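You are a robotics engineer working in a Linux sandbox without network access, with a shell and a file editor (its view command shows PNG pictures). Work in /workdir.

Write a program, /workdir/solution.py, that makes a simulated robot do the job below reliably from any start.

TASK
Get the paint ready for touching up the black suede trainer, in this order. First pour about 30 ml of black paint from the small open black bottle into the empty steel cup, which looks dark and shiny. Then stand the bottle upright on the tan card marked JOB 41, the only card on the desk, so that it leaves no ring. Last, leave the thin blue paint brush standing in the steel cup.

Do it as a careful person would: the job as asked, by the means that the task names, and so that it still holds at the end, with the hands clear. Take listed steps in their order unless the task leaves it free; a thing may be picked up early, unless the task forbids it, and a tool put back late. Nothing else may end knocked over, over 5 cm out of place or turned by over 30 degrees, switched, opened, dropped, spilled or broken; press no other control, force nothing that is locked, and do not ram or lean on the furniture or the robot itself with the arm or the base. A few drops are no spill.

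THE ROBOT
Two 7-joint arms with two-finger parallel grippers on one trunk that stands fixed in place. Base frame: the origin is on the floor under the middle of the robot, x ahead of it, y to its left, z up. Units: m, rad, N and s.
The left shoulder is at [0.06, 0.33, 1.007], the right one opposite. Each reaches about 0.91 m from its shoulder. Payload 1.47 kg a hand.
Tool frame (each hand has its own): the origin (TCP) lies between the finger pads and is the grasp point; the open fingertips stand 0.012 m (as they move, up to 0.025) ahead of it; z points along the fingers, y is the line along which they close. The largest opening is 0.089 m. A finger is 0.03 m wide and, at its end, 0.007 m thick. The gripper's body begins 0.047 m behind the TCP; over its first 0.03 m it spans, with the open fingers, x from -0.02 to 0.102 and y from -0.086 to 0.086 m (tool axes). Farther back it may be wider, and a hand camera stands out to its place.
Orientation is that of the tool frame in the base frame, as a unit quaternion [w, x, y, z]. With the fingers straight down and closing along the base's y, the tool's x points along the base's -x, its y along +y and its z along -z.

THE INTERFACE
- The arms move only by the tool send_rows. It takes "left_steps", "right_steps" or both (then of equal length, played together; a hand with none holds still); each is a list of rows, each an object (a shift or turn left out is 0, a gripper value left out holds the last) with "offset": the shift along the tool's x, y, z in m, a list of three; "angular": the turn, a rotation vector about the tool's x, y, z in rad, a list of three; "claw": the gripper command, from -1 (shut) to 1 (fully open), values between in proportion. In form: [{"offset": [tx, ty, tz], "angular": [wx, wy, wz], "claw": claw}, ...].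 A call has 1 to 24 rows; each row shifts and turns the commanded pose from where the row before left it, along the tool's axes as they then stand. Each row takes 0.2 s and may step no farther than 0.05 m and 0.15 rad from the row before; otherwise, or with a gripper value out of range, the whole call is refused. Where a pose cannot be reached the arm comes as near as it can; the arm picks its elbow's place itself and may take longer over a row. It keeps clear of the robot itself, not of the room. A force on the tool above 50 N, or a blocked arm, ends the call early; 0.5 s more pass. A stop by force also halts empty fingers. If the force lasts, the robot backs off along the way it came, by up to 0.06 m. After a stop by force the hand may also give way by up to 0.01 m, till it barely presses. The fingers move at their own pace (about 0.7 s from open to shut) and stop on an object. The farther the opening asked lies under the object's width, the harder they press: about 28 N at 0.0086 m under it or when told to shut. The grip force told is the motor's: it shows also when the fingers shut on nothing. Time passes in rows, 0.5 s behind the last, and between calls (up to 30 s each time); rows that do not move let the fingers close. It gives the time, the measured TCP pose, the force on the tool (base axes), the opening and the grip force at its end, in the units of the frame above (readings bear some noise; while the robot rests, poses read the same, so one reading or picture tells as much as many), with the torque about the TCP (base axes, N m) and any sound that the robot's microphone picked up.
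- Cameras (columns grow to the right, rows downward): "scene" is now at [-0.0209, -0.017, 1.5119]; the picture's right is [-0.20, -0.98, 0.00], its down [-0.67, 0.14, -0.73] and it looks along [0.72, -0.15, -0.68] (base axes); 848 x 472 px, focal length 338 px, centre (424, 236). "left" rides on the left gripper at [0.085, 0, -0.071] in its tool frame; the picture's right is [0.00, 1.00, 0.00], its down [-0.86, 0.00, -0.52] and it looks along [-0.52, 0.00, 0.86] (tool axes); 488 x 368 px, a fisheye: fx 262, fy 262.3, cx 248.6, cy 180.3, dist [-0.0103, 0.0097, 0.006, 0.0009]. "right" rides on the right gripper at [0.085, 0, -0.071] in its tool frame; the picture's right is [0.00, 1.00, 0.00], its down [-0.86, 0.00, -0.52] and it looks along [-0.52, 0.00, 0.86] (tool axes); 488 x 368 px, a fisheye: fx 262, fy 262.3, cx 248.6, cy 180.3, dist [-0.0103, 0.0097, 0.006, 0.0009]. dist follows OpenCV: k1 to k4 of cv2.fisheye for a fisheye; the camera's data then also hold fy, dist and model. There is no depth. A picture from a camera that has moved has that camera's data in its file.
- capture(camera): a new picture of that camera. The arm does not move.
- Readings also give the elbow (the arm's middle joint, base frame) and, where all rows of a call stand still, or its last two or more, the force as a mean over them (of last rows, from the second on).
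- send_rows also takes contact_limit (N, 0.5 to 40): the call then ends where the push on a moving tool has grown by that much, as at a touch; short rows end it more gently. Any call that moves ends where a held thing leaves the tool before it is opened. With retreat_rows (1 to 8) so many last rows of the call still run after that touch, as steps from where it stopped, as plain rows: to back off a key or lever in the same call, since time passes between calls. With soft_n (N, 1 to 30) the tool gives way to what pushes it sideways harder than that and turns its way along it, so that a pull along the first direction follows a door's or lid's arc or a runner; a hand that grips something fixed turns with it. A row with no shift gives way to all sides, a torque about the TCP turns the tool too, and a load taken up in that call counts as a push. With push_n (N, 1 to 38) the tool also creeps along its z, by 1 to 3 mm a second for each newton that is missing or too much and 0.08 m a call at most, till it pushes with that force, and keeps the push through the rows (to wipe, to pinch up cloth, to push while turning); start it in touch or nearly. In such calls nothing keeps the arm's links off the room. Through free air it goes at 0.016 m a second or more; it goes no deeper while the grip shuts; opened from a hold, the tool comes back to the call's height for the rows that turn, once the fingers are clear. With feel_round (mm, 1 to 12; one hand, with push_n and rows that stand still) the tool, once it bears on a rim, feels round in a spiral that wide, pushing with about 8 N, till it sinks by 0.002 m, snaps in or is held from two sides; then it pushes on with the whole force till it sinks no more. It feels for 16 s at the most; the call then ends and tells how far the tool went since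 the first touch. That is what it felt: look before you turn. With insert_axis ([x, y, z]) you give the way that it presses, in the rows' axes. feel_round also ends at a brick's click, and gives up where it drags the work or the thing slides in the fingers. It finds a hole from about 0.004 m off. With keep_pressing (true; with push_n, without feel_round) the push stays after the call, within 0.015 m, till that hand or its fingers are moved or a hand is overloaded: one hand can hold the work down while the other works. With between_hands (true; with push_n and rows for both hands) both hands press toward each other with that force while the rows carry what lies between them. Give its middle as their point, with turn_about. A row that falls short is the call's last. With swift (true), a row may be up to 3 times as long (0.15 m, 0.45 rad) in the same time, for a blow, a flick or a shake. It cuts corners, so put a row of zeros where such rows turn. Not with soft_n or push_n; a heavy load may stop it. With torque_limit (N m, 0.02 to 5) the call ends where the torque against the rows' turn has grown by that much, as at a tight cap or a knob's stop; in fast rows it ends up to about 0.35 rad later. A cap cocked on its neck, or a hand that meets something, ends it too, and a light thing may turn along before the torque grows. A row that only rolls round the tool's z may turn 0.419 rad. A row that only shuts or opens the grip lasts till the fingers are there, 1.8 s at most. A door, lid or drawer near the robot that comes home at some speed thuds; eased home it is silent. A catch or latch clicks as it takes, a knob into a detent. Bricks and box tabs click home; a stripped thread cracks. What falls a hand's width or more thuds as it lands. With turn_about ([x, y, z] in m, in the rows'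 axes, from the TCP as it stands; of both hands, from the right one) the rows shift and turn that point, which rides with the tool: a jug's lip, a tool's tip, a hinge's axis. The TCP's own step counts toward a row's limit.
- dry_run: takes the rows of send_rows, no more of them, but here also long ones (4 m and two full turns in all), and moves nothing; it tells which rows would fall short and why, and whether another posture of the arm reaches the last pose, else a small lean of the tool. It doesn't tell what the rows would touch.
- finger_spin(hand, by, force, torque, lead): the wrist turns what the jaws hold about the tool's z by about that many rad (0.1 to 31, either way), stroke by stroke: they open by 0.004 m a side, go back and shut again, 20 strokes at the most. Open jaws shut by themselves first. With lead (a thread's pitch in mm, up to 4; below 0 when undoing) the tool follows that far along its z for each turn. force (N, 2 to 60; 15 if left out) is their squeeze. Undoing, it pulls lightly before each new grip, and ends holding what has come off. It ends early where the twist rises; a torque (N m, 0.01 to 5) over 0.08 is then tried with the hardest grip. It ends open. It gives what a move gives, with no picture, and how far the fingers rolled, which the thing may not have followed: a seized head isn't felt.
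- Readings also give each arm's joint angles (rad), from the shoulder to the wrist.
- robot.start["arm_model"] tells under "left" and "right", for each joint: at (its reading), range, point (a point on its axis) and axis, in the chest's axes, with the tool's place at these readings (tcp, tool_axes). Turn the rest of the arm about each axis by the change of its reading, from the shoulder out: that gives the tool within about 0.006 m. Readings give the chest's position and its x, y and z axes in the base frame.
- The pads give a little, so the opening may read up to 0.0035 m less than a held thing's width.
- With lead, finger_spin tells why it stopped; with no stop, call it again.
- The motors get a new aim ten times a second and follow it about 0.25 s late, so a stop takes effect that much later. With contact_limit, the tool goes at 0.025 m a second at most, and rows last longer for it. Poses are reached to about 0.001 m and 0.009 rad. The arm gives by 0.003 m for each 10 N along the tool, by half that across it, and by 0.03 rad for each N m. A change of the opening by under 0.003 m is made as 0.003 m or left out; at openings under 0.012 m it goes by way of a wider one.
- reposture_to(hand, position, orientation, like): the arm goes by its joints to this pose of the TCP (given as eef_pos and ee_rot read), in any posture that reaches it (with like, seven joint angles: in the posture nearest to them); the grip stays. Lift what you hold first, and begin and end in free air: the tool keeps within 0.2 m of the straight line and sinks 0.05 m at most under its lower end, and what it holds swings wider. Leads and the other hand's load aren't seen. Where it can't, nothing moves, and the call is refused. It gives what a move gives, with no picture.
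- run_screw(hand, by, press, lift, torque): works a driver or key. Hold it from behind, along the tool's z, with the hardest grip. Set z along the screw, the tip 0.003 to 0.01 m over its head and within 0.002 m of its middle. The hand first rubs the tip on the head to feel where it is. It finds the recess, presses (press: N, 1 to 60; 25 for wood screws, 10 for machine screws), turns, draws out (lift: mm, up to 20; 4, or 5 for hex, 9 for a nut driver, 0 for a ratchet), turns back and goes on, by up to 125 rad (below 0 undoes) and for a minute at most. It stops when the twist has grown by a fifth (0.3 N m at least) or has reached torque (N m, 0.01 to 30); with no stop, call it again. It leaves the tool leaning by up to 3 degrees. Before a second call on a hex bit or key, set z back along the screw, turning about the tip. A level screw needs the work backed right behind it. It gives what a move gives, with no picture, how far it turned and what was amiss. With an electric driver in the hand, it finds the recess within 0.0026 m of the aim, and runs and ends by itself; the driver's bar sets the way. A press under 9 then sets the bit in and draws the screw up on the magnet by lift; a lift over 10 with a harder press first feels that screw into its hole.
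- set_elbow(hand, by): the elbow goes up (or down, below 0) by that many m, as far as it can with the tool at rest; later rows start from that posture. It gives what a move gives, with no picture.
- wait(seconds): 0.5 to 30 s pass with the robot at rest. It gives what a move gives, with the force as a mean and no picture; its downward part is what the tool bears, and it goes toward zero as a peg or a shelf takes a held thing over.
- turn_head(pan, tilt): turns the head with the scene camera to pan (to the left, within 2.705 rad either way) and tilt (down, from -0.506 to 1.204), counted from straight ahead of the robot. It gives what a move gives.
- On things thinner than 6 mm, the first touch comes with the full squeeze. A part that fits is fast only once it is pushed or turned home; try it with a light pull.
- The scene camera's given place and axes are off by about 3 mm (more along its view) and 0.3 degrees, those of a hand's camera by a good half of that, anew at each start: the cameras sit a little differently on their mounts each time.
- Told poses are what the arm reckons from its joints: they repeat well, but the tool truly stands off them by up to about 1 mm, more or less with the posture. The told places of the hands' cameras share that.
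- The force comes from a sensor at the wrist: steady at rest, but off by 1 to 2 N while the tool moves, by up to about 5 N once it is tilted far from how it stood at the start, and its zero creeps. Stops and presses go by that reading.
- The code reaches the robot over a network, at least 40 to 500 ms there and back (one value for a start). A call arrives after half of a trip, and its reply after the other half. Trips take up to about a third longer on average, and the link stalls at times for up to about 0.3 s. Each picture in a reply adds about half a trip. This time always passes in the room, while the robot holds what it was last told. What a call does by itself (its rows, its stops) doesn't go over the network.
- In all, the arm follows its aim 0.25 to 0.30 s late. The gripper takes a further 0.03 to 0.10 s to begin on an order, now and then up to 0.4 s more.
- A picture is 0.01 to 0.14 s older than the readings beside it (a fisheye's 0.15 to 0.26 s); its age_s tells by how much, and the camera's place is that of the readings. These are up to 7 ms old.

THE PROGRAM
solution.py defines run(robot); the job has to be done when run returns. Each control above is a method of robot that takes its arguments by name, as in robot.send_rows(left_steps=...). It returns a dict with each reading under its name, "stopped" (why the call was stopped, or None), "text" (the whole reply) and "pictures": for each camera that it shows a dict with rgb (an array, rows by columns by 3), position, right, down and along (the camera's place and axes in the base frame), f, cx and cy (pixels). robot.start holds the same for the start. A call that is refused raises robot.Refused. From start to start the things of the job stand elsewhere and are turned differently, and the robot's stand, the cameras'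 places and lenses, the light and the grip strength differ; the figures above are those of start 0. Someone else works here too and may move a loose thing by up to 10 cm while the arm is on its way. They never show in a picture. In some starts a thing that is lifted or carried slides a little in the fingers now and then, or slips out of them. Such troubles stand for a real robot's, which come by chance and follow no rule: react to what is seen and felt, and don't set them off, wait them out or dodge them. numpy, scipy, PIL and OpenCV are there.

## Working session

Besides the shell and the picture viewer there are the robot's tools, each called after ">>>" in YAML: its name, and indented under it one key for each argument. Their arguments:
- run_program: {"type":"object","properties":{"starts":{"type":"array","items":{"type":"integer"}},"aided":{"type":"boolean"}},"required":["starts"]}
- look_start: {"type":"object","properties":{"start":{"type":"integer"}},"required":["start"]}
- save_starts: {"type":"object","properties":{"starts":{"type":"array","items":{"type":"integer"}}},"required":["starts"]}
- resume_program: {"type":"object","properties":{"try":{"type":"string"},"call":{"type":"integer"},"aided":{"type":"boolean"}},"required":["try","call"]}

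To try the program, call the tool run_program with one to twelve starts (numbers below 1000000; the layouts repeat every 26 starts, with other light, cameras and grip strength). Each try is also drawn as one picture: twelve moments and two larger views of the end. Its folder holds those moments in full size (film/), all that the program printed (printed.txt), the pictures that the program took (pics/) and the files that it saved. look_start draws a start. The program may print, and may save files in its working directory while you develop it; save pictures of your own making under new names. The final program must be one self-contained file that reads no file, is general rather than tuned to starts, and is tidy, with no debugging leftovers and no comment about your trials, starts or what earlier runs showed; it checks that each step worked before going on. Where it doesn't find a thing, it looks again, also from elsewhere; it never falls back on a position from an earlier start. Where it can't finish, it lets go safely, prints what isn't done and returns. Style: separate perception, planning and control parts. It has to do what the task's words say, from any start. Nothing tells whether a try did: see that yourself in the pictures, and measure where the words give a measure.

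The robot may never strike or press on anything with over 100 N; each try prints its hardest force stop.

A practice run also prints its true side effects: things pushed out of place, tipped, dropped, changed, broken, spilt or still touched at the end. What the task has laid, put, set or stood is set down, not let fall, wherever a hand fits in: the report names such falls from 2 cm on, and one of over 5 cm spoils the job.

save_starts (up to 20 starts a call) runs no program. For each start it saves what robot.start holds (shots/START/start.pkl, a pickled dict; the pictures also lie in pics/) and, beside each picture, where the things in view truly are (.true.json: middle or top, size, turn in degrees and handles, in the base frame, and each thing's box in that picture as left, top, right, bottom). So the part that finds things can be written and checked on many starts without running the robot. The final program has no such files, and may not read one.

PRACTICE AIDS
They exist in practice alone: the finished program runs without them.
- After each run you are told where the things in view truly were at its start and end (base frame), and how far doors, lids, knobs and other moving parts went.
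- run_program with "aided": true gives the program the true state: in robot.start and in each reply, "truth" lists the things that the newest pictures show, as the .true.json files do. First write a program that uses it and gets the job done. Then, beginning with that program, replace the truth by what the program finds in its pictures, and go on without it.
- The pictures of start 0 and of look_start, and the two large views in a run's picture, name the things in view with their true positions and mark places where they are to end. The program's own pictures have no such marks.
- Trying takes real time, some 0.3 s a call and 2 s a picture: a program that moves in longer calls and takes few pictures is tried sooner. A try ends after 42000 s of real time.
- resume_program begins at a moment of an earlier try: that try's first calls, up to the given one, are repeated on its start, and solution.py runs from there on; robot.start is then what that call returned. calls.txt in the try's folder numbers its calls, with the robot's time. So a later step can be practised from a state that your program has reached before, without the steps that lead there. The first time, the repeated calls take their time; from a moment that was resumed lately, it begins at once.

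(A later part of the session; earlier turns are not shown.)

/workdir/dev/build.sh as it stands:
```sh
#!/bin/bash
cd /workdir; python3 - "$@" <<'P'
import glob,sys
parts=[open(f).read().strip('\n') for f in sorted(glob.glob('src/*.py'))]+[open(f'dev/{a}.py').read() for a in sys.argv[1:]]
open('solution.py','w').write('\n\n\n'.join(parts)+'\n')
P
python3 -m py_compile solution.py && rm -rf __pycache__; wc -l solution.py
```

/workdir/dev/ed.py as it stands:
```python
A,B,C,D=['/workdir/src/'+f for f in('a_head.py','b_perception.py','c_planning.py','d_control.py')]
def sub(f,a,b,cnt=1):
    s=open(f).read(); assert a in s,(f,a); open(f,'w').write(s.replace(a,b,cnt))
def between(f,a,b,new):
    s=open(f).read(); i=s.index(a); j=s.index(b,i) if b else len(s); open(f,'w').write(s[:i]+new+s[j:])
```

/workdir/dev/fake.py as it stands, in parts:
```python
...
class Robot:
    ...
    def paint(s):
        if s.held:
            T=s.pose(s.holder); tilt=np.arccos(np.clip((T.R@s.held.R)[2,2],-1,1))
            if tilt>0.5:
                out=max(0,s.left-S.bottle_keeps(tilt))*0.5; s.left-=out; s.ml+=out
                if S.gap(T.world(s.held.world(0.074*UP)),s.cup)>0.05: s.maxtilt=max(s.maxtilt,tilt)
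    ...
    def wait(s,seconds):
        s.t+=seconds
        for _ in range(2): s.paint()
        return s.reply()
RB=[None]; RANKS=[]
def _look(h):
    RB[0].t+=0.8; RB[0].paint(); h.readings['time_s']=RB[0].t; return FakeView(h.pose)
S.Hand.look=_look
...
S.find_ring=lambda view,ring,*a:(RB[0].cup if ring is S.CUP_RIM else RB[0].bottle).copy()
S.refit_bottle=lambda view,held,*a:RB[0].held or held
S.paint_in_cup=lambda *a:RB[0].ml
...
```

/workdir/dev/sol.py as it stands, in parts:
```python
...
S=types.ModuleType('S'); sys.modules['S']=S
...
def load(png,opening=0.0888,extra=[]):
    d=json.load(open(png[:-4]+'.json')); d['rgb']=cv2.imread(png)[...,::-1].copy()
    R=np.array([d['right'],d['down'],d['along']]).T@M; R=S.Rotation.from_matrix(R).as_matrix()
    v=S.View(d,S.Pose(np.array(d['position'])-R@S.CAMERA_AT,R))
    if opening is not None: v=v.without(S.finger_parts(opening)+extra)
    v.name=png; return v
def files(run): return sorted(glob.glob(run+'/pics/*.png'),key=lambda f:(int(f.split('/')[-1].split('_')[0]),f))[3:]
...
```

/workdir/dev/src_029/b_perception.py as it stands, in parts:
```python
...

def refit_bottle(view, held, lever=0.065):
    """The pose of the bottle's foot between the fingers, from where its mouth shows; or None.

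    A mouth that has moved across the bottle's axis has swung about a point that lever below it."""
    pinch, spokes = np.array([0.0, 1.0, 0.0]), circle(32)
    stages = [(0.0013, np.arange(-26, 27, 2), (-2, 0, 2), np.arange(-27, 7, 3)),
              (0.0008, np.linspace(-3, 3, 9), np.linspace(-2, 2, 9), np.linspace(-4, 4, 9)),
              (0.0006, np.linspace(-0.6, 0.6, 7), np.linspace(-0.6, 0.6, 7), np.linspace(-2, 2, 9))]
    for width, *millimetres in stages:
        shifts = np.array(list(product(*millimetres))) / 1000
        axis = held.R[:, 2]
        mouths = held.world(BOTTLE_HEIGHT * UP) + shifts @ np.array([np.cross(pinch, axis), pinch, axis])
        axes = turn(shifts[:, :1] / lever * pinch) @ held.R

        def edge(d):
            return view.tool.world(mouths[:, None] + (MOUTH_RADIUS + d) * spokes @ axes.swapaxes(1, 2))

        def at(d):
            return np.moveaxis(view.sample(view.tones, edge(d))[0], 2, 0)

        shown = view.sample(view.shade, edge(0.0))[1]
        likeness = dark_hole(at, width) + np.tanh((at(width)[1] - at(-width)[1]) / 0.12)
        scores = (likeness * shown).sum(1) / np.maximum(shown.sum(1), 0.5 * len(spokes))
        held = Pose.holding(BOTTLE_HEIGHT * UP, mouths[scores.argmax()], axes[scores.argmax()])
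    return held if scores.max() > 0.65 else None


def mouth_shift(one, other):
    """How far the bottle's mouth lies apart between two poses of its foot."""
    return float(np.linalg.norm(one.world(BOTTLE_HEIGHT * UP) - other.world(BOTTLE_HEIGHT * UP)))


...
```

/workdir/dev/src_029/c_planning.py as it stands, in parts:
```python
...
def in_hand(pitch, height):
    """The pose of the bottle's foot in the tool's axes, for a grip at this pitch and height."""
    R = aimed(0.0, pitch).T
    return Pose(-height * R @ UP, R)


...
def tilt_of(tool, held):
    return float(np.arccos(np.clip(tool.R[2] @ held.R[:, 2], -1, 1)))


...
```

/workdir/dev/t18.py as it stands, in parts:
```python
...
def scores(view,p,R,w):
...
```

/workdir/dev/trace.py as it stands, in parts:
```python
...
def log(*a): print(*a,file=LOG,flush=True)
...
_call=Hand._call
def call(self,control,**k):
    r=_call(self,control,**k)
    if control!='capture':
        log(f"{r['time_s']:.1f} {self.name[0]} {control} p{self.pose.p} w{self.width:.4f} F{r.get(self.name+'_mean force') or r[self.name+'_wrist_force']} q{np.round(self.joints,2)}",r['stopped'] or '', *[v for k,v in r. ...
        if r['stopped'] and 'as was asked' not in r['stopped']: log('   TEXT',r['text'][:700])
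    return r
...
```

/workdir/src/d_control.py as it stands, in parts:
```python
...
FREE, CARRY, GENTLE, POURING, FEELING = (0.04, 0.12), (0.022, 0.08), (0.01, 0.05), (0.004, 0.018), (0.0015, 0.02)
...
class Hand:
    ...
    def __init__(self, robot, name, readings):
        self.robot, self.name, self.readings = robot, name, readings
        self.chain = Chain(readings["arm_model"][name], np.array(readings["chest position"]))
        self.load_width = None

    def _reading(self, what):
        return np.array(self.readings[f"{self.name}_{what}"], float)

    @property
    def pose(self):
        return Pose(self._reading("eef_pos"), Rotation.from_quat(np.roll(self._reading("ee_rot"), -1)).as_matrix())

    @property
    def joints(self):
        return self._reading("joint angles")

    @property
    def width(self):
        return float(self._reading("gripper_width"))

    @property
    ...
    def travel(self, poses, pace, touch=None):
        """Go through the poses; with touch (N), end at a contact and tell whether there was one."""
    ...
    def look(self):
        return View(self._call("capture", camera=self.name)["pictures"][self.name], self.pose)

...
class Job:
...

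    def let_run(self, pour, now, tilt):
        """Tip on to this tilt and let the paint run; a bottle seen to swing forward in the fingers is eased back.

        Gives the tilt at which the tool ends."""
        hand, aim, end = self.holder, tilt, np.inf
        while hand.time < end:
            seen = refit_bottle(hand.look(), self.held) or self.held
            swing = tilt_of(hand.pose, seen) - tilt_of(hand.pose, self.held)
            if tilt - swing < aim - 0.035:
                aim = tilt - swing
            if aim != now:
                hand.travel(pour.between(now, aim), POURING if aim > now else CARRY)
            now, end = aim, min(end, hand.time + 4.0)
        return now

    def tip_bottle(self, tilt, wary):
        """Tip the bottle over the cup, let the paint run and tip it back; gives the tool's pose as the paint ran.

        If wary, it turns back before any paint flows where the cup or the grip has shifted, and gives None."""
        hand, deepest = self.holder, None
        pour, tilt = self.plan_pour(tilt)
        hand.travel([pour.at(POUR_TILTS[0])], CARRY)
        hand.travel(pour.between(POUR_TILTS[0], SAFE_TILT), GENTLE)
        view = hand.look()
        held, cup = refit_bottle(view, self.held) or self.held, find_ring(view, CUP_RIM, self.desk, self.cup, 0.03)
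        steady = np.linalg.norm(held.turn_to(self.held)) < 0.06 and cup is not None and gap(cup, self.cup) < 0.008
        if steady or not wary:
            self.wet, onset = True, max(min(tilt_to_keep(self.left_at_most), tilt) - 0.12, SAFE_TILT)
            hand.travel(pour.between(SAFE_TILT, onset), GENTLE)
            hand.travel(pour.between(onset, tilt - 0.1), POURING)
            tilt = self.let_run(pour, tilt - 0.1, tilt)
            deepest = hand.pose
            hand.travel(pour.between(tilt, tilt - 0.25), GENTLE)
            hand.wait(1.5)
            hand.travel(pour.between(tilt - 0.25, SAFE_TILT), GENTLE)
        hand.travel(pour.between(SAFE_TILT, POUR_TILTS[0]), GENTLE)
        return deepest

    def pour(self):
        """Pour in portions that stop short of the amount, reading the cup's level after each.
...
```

>>> run_program:
  starts: [222,225,61,66]
  aided: true

```text
start 222: the program did not end by itself; ended at 8238 s after 37434 calls; force stops 0; side effects: black paint tipped; black paint is still touched; picture: runs/030_start222/film.png
truly, at the start (base frame, m): black paint bottle middle [0.594, 0.396, 0.737], turned 142.0 degrees; steel cup middle [0.541, -0.33, 0.746], turned 156.0 degrees; job board middle [0.891, -0.199, 0.701], turned 142.0 degrees; paint brush middle [0.558, 0.117, 0.712], turned 131.0 degrees; suede trainer middle [0.569, -0.075, 0.756], turned 125.0 degrees; black paint cap middle [0.49, 0.215, 0.709], turned 15.0 degrees; phone middle [0.554, 0.135, 0.704], turned 1.0 degrees
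truly, at the end (base frame, m): black paint bottle middle [0.501, -0.306, 0.823], turned 74.0 degrees; steel cup middle [0.541, -0.33, 0.746], turned 156.0 degrees; job board middle [0.891, -0.199, 0.701], turned 142.0 degrees; paint brush middle [0.558, 0.117, 0.712], turned 131.0 degrees; suede trainer middle [0.569, -0.075, 0.756], turned 125.0 degrees; sauce cap middle [0.697, 0.386, 0.902], turned -78.0 degrees; sauce bottle middle [0.697, 0.386, 0.804], turned -78.0 degrees; flask cap middle [0.802, 0.381, 0.881], turned -78.0 degrees; stud box lid middle [0.595, 0.31, 0.728], turned 1.0 degrees
truly, parts that move: brass key turns from -100 (shut) to 100 (open) degrees: -0 at the start, -0 to -0 on the way, -0 at the end; drawer key turns from -100 (shut) to 100 (open) degrees: 0 at the start, 0 to 0 on the way, 0 at the end; padlock key turns from 0 (shut) to 90 (open) degrees: -0 at the start, -0 to -0 on the way, -0 at the end; padlock shackle turns from 0 (shut) to -180 (open) degrees: -183.6 at the start, -183.6 to -183.6 on the way, -183.6 at the end; ticket button slides from 0 (shut) to 2 (open) mm: -0 at the start, -0 to -0 on the way, -0 at the end; unlock button slides from 0 (shut) to 1 (open) mm: -0 at the start, -0 to -0 on the way, -0 at the end; lock button slides from 0 (shut) to 1 (open) mm: -0 at the start, -0 to -0 on the way, -0 at the end; find button slides from 0 (shut) to 1 (open) mm: -0 at the start, -0 to -0 on the way, -0 at the end
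gauge 0.0 t 179
dip 76.6 True
gauge 22.5 t 243

start 225: the program did not end by itself; ended at 10643 s after 33571 calls; force stops 0; side effects: black paint tipped; black paint is still touched; picture: runs/030_start225/film.png
truly, at the start (base frame, m): black paint bottle middle [0.863, 0.315, 0.737], turned -12.0 degrees; steel cup middle [0.568, -0.254, 0.746], turned 134.0 degrees; job board middle [0.784, -0.399, 0.701], turned -106.0 degrees; paint brush middle [0.689, 0.112, 0.712], turned 86.0 degrees; suede trainer middle [0.562, -0.031, 0.756], turned 80.0 degrees
truly, at the end (base frame, m): black paint bottle middle [0.574, -0.293, 0.826], turned 6.0 degrees; steel cup middle [0.568, -0.254, 0.746], turned 134.0 degrees; job board middle [0.784, -0.399, 0.701], turned -106.0 degrees; paint brush middle [0.689, 0.112, 0.712], turned 86.0 degrees; suede trainer middle [0.562, -0.031, 0.756], turned 80.0 degrees; ticket button middle [0.779, -0.075, 0.801], slid to -0.0 (shut 0.0, open 0.002); ticket printer cord middle [0.871, -0.228, 0.731]; ticket printer plug middle [0.914, -0.252, 0.85], turned -45.0 degrees; ticket printer middle [0.781, -0.034, 0.751], turned -45.0 degrees; empty sachet middle [0.743, 0.086, 0.701], its own corners [[0.717, 0.08, 0.7], [0.738, 0.06, 0.7], [0.769, 0.092, 0.7], [0.747, 0.113, 0.7]], 100% lying open
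truly, parts that move: padlock key turns from 0 (shut) to 90 (open) degrees: -0 at the start, -0 to -0 on the way, -0 at the end; brass key turns from -100 (shut) to 100 (open) degrees: -0 at the start, -0 to -0 on the way, -0 at the end; drawer key turns from -100 (shut) to 100 (open) degrees: 0 at the start, 0 to 0 on the way, 0 at the end; ticket button slides from 0 (shut) to 2 (open) mm: -0 at the start, -0 to -0 on the way, -0 at the end; pack lid turns from 0 (shut) to 140 (open) degrees: -0 at the start, -0 to -0 on the way, -0 at the end; key ring turns from -20 (shut) to 150 (open) degrees: -1.2 at the start, -1.2 to -1.2 on the way, -1.2 at the end; padlock key ring turns from -120 (shut) to 120 (open) degrees: -3.8 at the start, -3.8 to -3.8 on the way, -3.8 at the end; lock button slides from 0 (shut) to 1 (open) mm: -0 at the start, -0 to -0 on the way, -0 at the end
Trouble: the left hand lost what it held.
gauge 0.0 t 295

start 61: the program did not end by itself; ended at 5721 s after 45231 calls; force stops 0; side effects: black paint tipped; black paint is still touched; picture: runs/030_start61/film.png
truly, at the start (base frame, m): black paint bottle middle [0.547, 0.395, 0.737], turned 173.0 degrees; steel cup middle [0.729, -0.302, 0.746], turned 79.0 degrees; job board middle [0.774, -0.16, 0.701], turned 86.0 degrees; paint brush middle [0.558, 0.117, 0.712], turned 131.0 degrees; black paint cap middle [0.49, 0.215, 0.709], turned 15.0 degrees; phone middle [0.554, 0.135, 0.704], turned 1.0 degrees; motorbike key middle [0.51, 0.243, 0.705], turned 170.0 degrees; sauce cap middle [0.697, 0.386, 0.902], turned -78.0 degrees; padlock key middle [0.582, 0.199, 0.713], turned to -0.0 degrees (shut 0.0, open 90.0); key remote middle [0.526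, 0.288, 0.707], turned 46.0 degrees; brass key middle [0.565, 0.259, 0.706], turned to -0.0 degrees (shut -100.0, open 100.0); stud box lid middle [0.595, 0.31, 0.728], turned 1.0 degrees; padlock middle [0.632, 0.197, 0.711], turned -3.0 degrees; drawer key middle [0.568, 0.272, 0.701], turned to 0.0 degrees (shut -100.0, open 100.0); empty sachet middle [0.615, 0.136, 0.701], its own corners [[0.6, 0.113, 0.7], [0.63, 0.114, 0.7], [0.629, 0.159, 0.7], [0.599, 0.158, 0.7]], 100% lying open; ticket button middle [0.754, 0.048, 0.801], slid to -0.0 (shut 0.0, open 0.002)
truly, at the end (base frame, m): black paint bottle middle [0.708, -0.341, 0.821], turned 152.0 degrees; steel cup middle [0.729, -0.302, 0.746], turned 79.0 degrees; job board middle [0.774, -0.16, 0.701], turned 86.0 degrees; paint brush middle [0.558, 0.117, 0.712], turned 131.0 degrees; suede trainer middle [0.569, -0.075, 0.756], turned 125.0 degrees; sauce cap middle [0.697, 0.386, 0.902], turned -78.0 degrees; ticket button middle [0.754, 0.048, 0.801], slid to -0.0 (shut 0.0, open 0.002); sauce bottle middle [0.697, 0.386, 0.804], turned -78.0 degrees; ticket printer cord middle [0.927, 0.005, 0.731]; ticket printer middle [0.726, 0.078, 0.751], turned 0.0 degrees; flask cap middle [0.802, 0.381, 0.881], turned -78.0 degrees; stud box lid middle [0.595, 0.31, 0.728], turned 1.0 degrees; ticket printer plug middle [0.975, 0.018, 0.85], turned 0.0 degrees; lock button middle [0.539, 0.3, 0.714], slid to -0.0 (shut 0.0, open 0.001); unlock button middle [0.532, 0.292, 0.714], slid to -0.0 (shut 0.0, open 0.001); find button middle [0.524, 0.284, 0.714], slid to -0.0 (shut 0.0, open 0.001)
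truly, parts that move: padlock key turns from 0 (shut) to 90 (open) degrees: -0 at the start, -0 to -0 on the way, -0 at the end; brass key turns from -100 (shut) to 100 (open) degrees: -0 at the start, -0 to -0 on the way, -0 at the end; drawer key turns from -100 (shut) to 100 (open) degrees: 0 at the start, 0 to 0 on the way, 0 at the end; ticket button slides from 0 (shut) to 2 (open) mm: -0 at the start, -0 to -0 on the way, -0 at the end; padlock shackle turns from 0 (shut) to -180 (open) degrees: -183.6 at the start, -183.6 to -183.6 on the way, -183.6 at the end; unlock button slides from 0 (shut) to 1 (open) mm: -0 at the start, -0 to -0 on the way, -0 at the end; find button slides from 0 (shut) to 1 (open) mm: -0 at the start, -0 to -0 on the way, -0 at the end; lock button slides from 0 (shut) to 1 (open) mm: -0 at the start, -0 to -0 on the way, -0 at the end
gauge 0.0 t 171

start 66: the program did not end by itself; ended at 8399 s after 38349 calls; force stops 0; side effects: black paint tipped; black paint is still touched; picture: runs/030_start66/film.png
truly, at the start (base frame, m): black paint bottle middle [0.594, 0.396, 0.737], turned 142.0 degrees; steel cup middle [0.541, -0.33, 0.746], turned 156.0 degrees; job board middle [0.891, -0.199, 0.701], turned 142.0 degrees; paint brush middle [0.558, 0.117, 0.712], turned 131.0 degrees; black paint cap middle [0.49, 0.215, 0.709], turned 15.0 degrees; phone middle [0.554, 0.135, 0.704], turned 1.0 degrees; suede trainer middle [0.569, -0.075, 0.756], turned 125.0 degrees; motorbike key middle [0.51, 0.243, 0.705], turned 170.0 degrees; padlock key middle [0.582, 0.199, 0.713], turned to -0.0 degrees (shut 0.0, open 90.0); empty sachet middle [0.615, 0.136, 0.701], its own corners [[0.6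, 0.113, 0.7], [0.63, 0.114, 0.7], [0.629, 0.159, 0.7], [0.599, 0.158, 0.7]], 100% lying open
truly, at the end (base frame, m): black paint bottle middle [0.51, -0.299, 0.823], turned 58.0 degrees; steel cup middle [0.541, -0.33, 0.746], turned 156.0 degrees; job board middle [0.891, -0.199, 0.701], turned 142.0 degrees; paint brush middle [0.558, 0.117, 0.712], turned 131.0 degrees; suede trainer middle [0.569, -0.075, 0.756], turned 125.0 degrees; sauce cap middle [0.697, 0.386, 0.902], turned -78.0 degrees; sauce bottle middle [0.697, 0.386, 0.804], turned -78.0 degrees; ticket button middle [0.754, 0.048, 0.801], slid to -0.0 (shut 0.0, open 0.002); flask cap middle [0.802, 0.381, 0.881], turned -78.0 degrees; stud box lid middle [0.595, 0.31, 0.728], turned 1.0 degrees; ticket printer middle [0.726, 0.078, 0.751], turned 0.0 degrees
truly, parts that move: padlock key turns from 0 (shut) to 90 (open) degrees: -0 at the start, -0 to -0 on the way, -0 at the end; brass key turns from -100 (shut) to 100 (open) degrees: -0 at the start, -0 to -0 on the way, -0 at the end; drawer key turns from -100 (shut) to 100 (open) degrees: 0 at the start, 0 to 0 on the way, 0 at the end; padlock shackle turns from 0 (shut) to -180 (open) degrees: -183.6 at the start, -183.6 to -183.6 on the way, -183.6 at the end; ticket button slides from 0 (shut) to 2 (open) mm: -0 at the start, -0 to -0 on the way, -0 at the end; find button slides from 0 (shut) to 1 (open) mm: -0 at the start, -0 to -0 on the way, -0 at the end; lock button slides from 0 (shut) to 1 (open) mm: -0 at the start, -0 to -0 on the way, -0 at the end; unlock button slides from 0 (shut) to 1 (open) mm: -0 at the start, -0 to -0 on the way, -0 at the end
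gauge 0.0 t 178
```

```bash
cd /workdir; df -h /workdir | tail -1; du -sh runs/030_*; sed -n '150,158p;20000,20003p' runs/030_start61/calls.txt; ls runs/030_start61; ls runs/030_start61/pics | wc -l; grep -n -A14 -m1 "^DIP" runs/030_start61/log.txt | cut -c1-170; tail -3 runs/030_start61/log.txt | cut -c1-170
```

```text
/dev/vda        252G   40G   42G  49% /
9.5G	runs/030_start222
7.9G	runs/030_start225
11G	runs/030_start61
8.9G	runs/030_start66
150 192.9 s capture
151 193.0 s capture
152 193.1 s capture
153 193.2 s capture
154 193.4 s capture
155 193.5 s capture
156 193.6 s capture
157 193.7 s capture
158 193.8 s capture
20000 2531.6 s capture
20001 2531.7 s capture
20002 2531.9 s capture
20003 2532.0 s capture
calls.txt
film
film.png
log.txt
pics
printed.txt
solution.py
90330
126:DIP 76.6
127-   ranked (282, 169, 3.45)
128-174.4 r send_rows p[ 0.7136 -0.3318  0.8502] w0.0475 F[1.5, -0.4, -1.5] q[-0.79  0.74  0.83  1.8  -0.31  0.46 -0.82] 
129-177.2 r send_rows p[ 0.7097 -0.3392  0.8456] w0.0475 F[1.1, 0.7, -0.8] q[-0.47  0.68  0.57  1.61 -0.53  0.8  -0.6 ] 
130-  VIEW 30 right tip_bottle  black paint bottle[0.71, -0.338, 0.846]t43 steel cup[0.729, -0.302, 0.746]t0 paint brush[0.558, 0.117, 0.712]t22
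131-   refit_bottle (array([ 29.1,  -2.2, -28.4]), 'tilt', 42.4, array([ 0.7085, -0.3362,  0.8487]))
132-   find_ring [ 0.7265 -0.3001  0.6999]
133-179.3 r send_rows p[ 0.708  -0.3417  0.8351] w0.0475 F[1.1, 1.5, -0.3] q[-0.33  0.72  0.48  1.5  -0.62  0.95 -0.53] 
134-184.3 r send_rows p[ 0.7082 -0.3427  0.8209] w0.0475 F[1.0, 2.5, 0.2] q[-0.1   0.87  0.35  1.26 -0.77  1.25 -0.48] 
135-  VIEW 31 right let_run  black paint bottle[0.709, -0.341, 0.821]t71 steel cup[0.729, -0.302, 0.746]t0 paint brush[0.558, 0.117, 0.712]t22
136-   refit_bottle (array([ 29.5,  -2. , -28. ]), 'tilt', 70.9, array([ 0.7077, -0.3387,  0.8225]))
137-187.0 r send_rows p[ 0.7077 -0.3422  0.8221] w0.0475 F[0.9, 2.8, 0.3] q[-0.02  0.94  0.31  1.14 -0.79  1.38 -0.5 ] 
138-  VIEW 32 right let_run  black paint bottle[0.708, -0.341, 0.821]t77 steel cup[0.729, -0.302, 0.746]t0 paint brush[0.558, 0.117, 0.712]t22
139-   refit_bottle (array([ 30. ,  -2.7, -28.2]), 'tilt', 77.5, array([ 0.707 , -0.3373,  0.8231]))
140-  VIEW 33 right let_run  black paint bottle[0.708, -0.341, 0.821]t77 steel cup[0.729, -0.302, 0.746]t0 paint brush[0.558, 0.117, 0.712]t22
   refit_bottle (array([ 30. ,  -2.5, -26.8]), 'tilt', 78.4, array([ 0.7069, -0.3382,  0.8225]))
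  VIEW 45163 right let_run  black paint bottle[0.708, -0.341, 0.821]t79 steel cup[0.729, -0.302, 0.746]t0 paint brush[0.558, 0.117, 0.712]t22
   refit_bottle (array([ 30.4,  -2.5, -27.1]), 'tilt', 78.4, array([ 0.7071, -0.3378,  0.8226]))
```

```bash
cd /workdir; python3 - <<'E'
import os,glob
for d in glob.glob('runs/030_start*/pics'):
    for f in os.listdir(d):
        if int(f.split('_')[0])>260: os.remove(os.path.join(d,f))
E
du -sh runs/030_*; python3 - <<'E'
import re,glob,numpy as np
for d in sorted(glob.glob('/workdir/runs/030_start*')):
    who=None; seg=[]; segs=[]
    for l in open(d+'/log.txt'):
        m=re.match(r'\s+VIEW \d+ \w+ (\w+)\s+black paint bottle\[.*?\]t(\d+)',l)
        if m: who,tt=m[1],int(m[2])
        elif l.startswith('DIP'): seg=[]; segs.append(seg)
        elif who=='let_run' and 'refit_bottle' in l:
            m=re.search(r"'tilt', ([\d.]+)",l); seg.append((tt,float(m[1]) if m else np.nan))
        elif who=='let_run' and 'send_rows' in l: seg.append((-1,-1))
    for s in segs:
        s=np.array(s); v=s[s[:,0]>0]; e=v[:,1]-v[:,0]
        print(d[-8:],len(v),'moves at',np.flatnonzero(s[:,0]<0)[:8],'none',np.isnan(e).mean().round(4),'true tilts',np.unique(v[:,0]),'err pct',np.nanpercentile(e,[0.1,5,50,95,99.9]).round(1),'first',e[:8].round(1))
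E
grep -n "while " src/*.py
```

```text
58M	runs/030_start222
47M	runs/030_start225
60M	runs/030_start61
57M	runs/030_start66
start222 127 moves at [  1 128 129 130 131 132 133] none 0.9921 true tilts [73. 79.] err pct [0.7 0.7 0.7 0.7 0.7] first [nan nan nan nan nan nan nan nan]
start222 37187 moves at [1] none 0.1362 true tilts [69. 75.] err pct [0.9 1.3 1.6 1.9 2.1] first [1.3 nan nan 1.  1.  0.9 1.  1.5]
start225 33413 moves at [1] none 0.0 true tilts [71. 76. 77.] err pct [-1.7 -1.6 -1.3 -0.7 -0.5] first [-1.4 -0.7 -0.5 -0.5 -0.5 -0.7 -0.5 -0.5]
_start61 45133 moves at [1] none 0.0 true tilts [71. 77. 78. 79.] err pct [-0.9 -0.8  0.1  0.7  0.8] first [-0.1  0.5  0.8  0.7  0.8  0.8  0.7  0.2]
_start66 38250 moves at [1] none 0.0026 true tilts [69. 76. 77.] err pct [0.7 0.9 1.7 1.9 2.1] first [2.4 nan nan nan nan nan nan nan]
src/c_planning.py:315:    while np.isfinite(merit).any():
src/d_control.py:123:        """Bring the elbow to where it is with these joints, while the tool stays at rest."""
src/d_control.py:448:        while hand.time < end:
src/d_control.py:484:        A bottle that has swung in the fingers meanwhile is taken to have kept more rather than less."""
```

```bash
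cd /workdir/dev; cat > t62.py <<'E'
from sol import *
import re
ims=[]
for run in ('030_start222','030_start66','030_start61','030_start225'):
    d='/workdir/runs/'+run; L=open(d+'/log.txt'); ns=[]
    for l in L:
        m=re.match(r'\s+VIEW (\d+) \w+ (let_run|tip_bottle)',l)
        if m: ns.append(int(m[1]))
        if len(ns)>40: break
    fs={int(f.split('/')[-1].split('_')[0]):f for f in glob.glob(d+'/pics/*_right.png')}
    F=files(d)
    row=[cv2.resize(cv2.imread(F[ns[k]-3])[110:330,140:360],None,fx=1.5,fy=1.5) for k in (0,1,2,12)]
    ims.append(np.hstack(row))
im=np.vstack(ims); cv2.imwrite('m.png',(255*(im/255.)**0.6).astype(np.uint8))
E
timeout 100 python3 t62.py
```

```text
(no output)
```

View /workdir/dev/m.png

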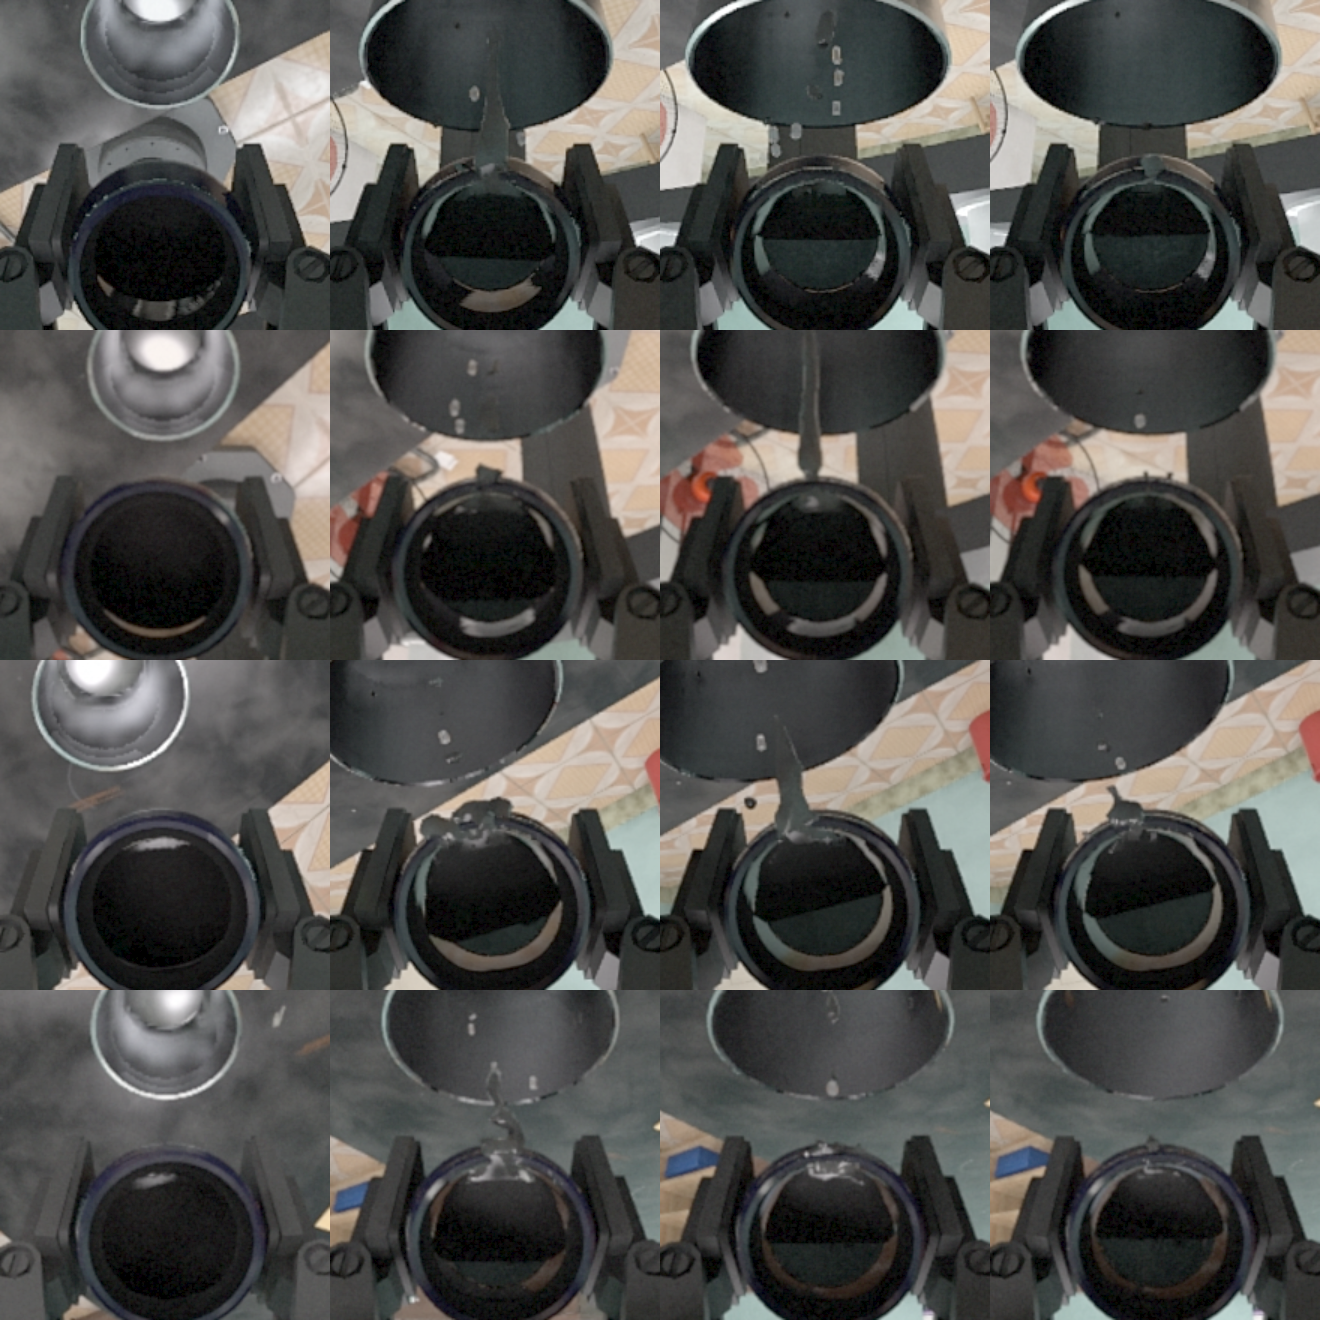

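```bash
cd /workdir/dev; cat > e63.py <<'E'
from ed import *
sub(B,"def refit_bottle(view, held, lever=0.065):","def refit_bottle(view, held, lever=0.065, least=0.65):")
sub(B,"return held if scores.max() > 0.65 else None","return held if scores.max() > least else None")
sub(D,'''    @property
    def time(self):
        return float(self.readings["time_s"])

''','')
between(D,"    def let_run(self, pour, now, tilt):","    def tip_bottle(self, tilt, wary):",'''    def let_run(self, pour, now, tilt):
        """Tip on to this tilt and let the paint run; a bottle seen to swing forward in the fingers is eased back.

        Gives the tilt at which the tool ends."""
        hand, aim = self.holder, tilt
        for pause in (0.0, 1.5, 1.5):
            seen = refit_bottle(hand.look(), self.held, least=0.3) or self.held
            swing = tilt_of(hand.pose, seen) - tilt_of(hand.pose, self.held)
            if tilt - swing < aim - 0.045:
                aim = tilt - swing
            if aim != now:
                hand.travel(pour.between(now, aim), POURING if aim > now else CARRY)
            now = aim
            if pause:
                hand.wait(pause)
        return now

''')
E
python3 e63.py; cat > t63.py <<'E'
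from sol import *
import re,inspect
src=open('/workdir/src/b_perception.py').read(); i=src.index('def refit_bottle'); j=src.index('def mouth_shift')
exec(src[i:j].replace('def refit_bottle','def rb').replace('return held if scores.max() > least else None','return held,scores.max()'),S.__dict__)
for run in ('030_start222','030_start66','030_start61','030_start225'):
    d='/workdir/runs/'+run; ns=[]
    for l in open(d+'/log.txt'):
        m=re.match(r'\s+VIEW (\d+) \w+ (let_run|tip_bottle)\s+black paint bottle\[.*?\]t(\d+)',l)
        if m: ns.append((int(m[1]),m[2],int(m[3])))
        if len(ns)>200: break
    F=files(d); out=[]; k=0
    for n,who,t in ns:
        if n-3>=len(F): break
        k=0 if who=='tip_bottle' else k+1
        if k>12 or k not in (0,1,2,3,5,8,12): continue
        v=load(F[n-3],None)
        if k==0: held,sc=S.rb(v,S.in_hand(np.radians(42),0.036)); out.append(f'\n  ref {sc:.2f} t{t} fit{np.degrees(S.tilt_of(v.tool,held)):.0f}:'); continue
        h,sc=S.rb(v,held); out.append(f'[{sc:.2f} {np.degrees(S.tilt_of(v.tool,h)-S.tilt_of(v.tool,held)):+.1f} true{t-np.degrees(S.tilt_of(v.tool,held)):+.0f}]')
    print(run,*out)
E
timeout 300 python3 t63.py
```

```text
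030_start222 
  ref 1.17 t42 fit42: [0.51 +2.6 true+3] [0.61 +2.2 true+3] [0.46 +1.6 true+3] [0.47 +2.3 true+3] [0.52 +2.4 true+3] [0.49 +2.1 true+3]
030_start66 
  ref 1.26 t40 fit40: [0.74 +0.2 true-0] [0.48 +0.0 true+0] [0.51 -0.5 true+0] [0.48 -0.3 true+0] [0.54 -0.5 true+0] [0.55 -0.5 true+0]
030_start61 
  ref 1.43 t43 fit42: [0.75 +0.5 true+1] [0.62 -0.2 true+1] [0.71 +0.0 true+1] [0.70 -0.2 true+1] [0.66 -0.2 true+1] [0.67 +0.5 true+1]
030_start225 
  ref 1.53 t42 fit41: [1.14 -0.2 true+2] [1.02 +0.4 true+1] [1.00 +0.4 true+1] [0.94 +0.4 true+1] [0.97 +0.4 true+1] [1.02 +0.4 true+1]
```

```bash
cd /workdir/dev; python3 - <<'E'
from ed import *
sub(D,"aim - 0.045","aim - 0.035")
sub('/workdir/dev/trace.py',"def call(self,control,**k):\n","NC=[0]\ndef call(self,control,**k):\n    NC[0]+=1\n    if NC[0]>900: raise RuntimeError('watchdog')\n")
s=open('/workdir/dev/fake.py').read()
s=s.replace("RB[0].t+=0.8; RB[0].paint(); h.readings['time_s']=RB[0].t; return","RB[0].t+=0.8; RB[0].paint(); return").replace("S.refit_bottle=lambda view,held,*a:","S.refit_bottle=lambda view,held,*a,**k:")
open('/workdir/dev/fake.py','w').write(s)
E
timeout 250 python3 fake.py 14 0 -l 1; cd ..; dev/build.sh trace
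```

```text
14 Done.     ml 30 t 477 cpu 24 el20 l: q2  0.60 q6  0.44 lim 0.23 sw  0.69..1.82 r: q2  0.56 q6  0.52 lim 0.25 sw  0.58..1.75 worst stand_on_c 2.4
 0 Done.     ml 31 t 378 cpu 22 el10 l: q2  0.60 q6  0.42 lim 0.23 sw  0.69..1.82 r: q2  0.46 q6  0.33 lim 0.32 sw  0.25..1.75 worst pick_brush 2.0
1806 solution.py
```

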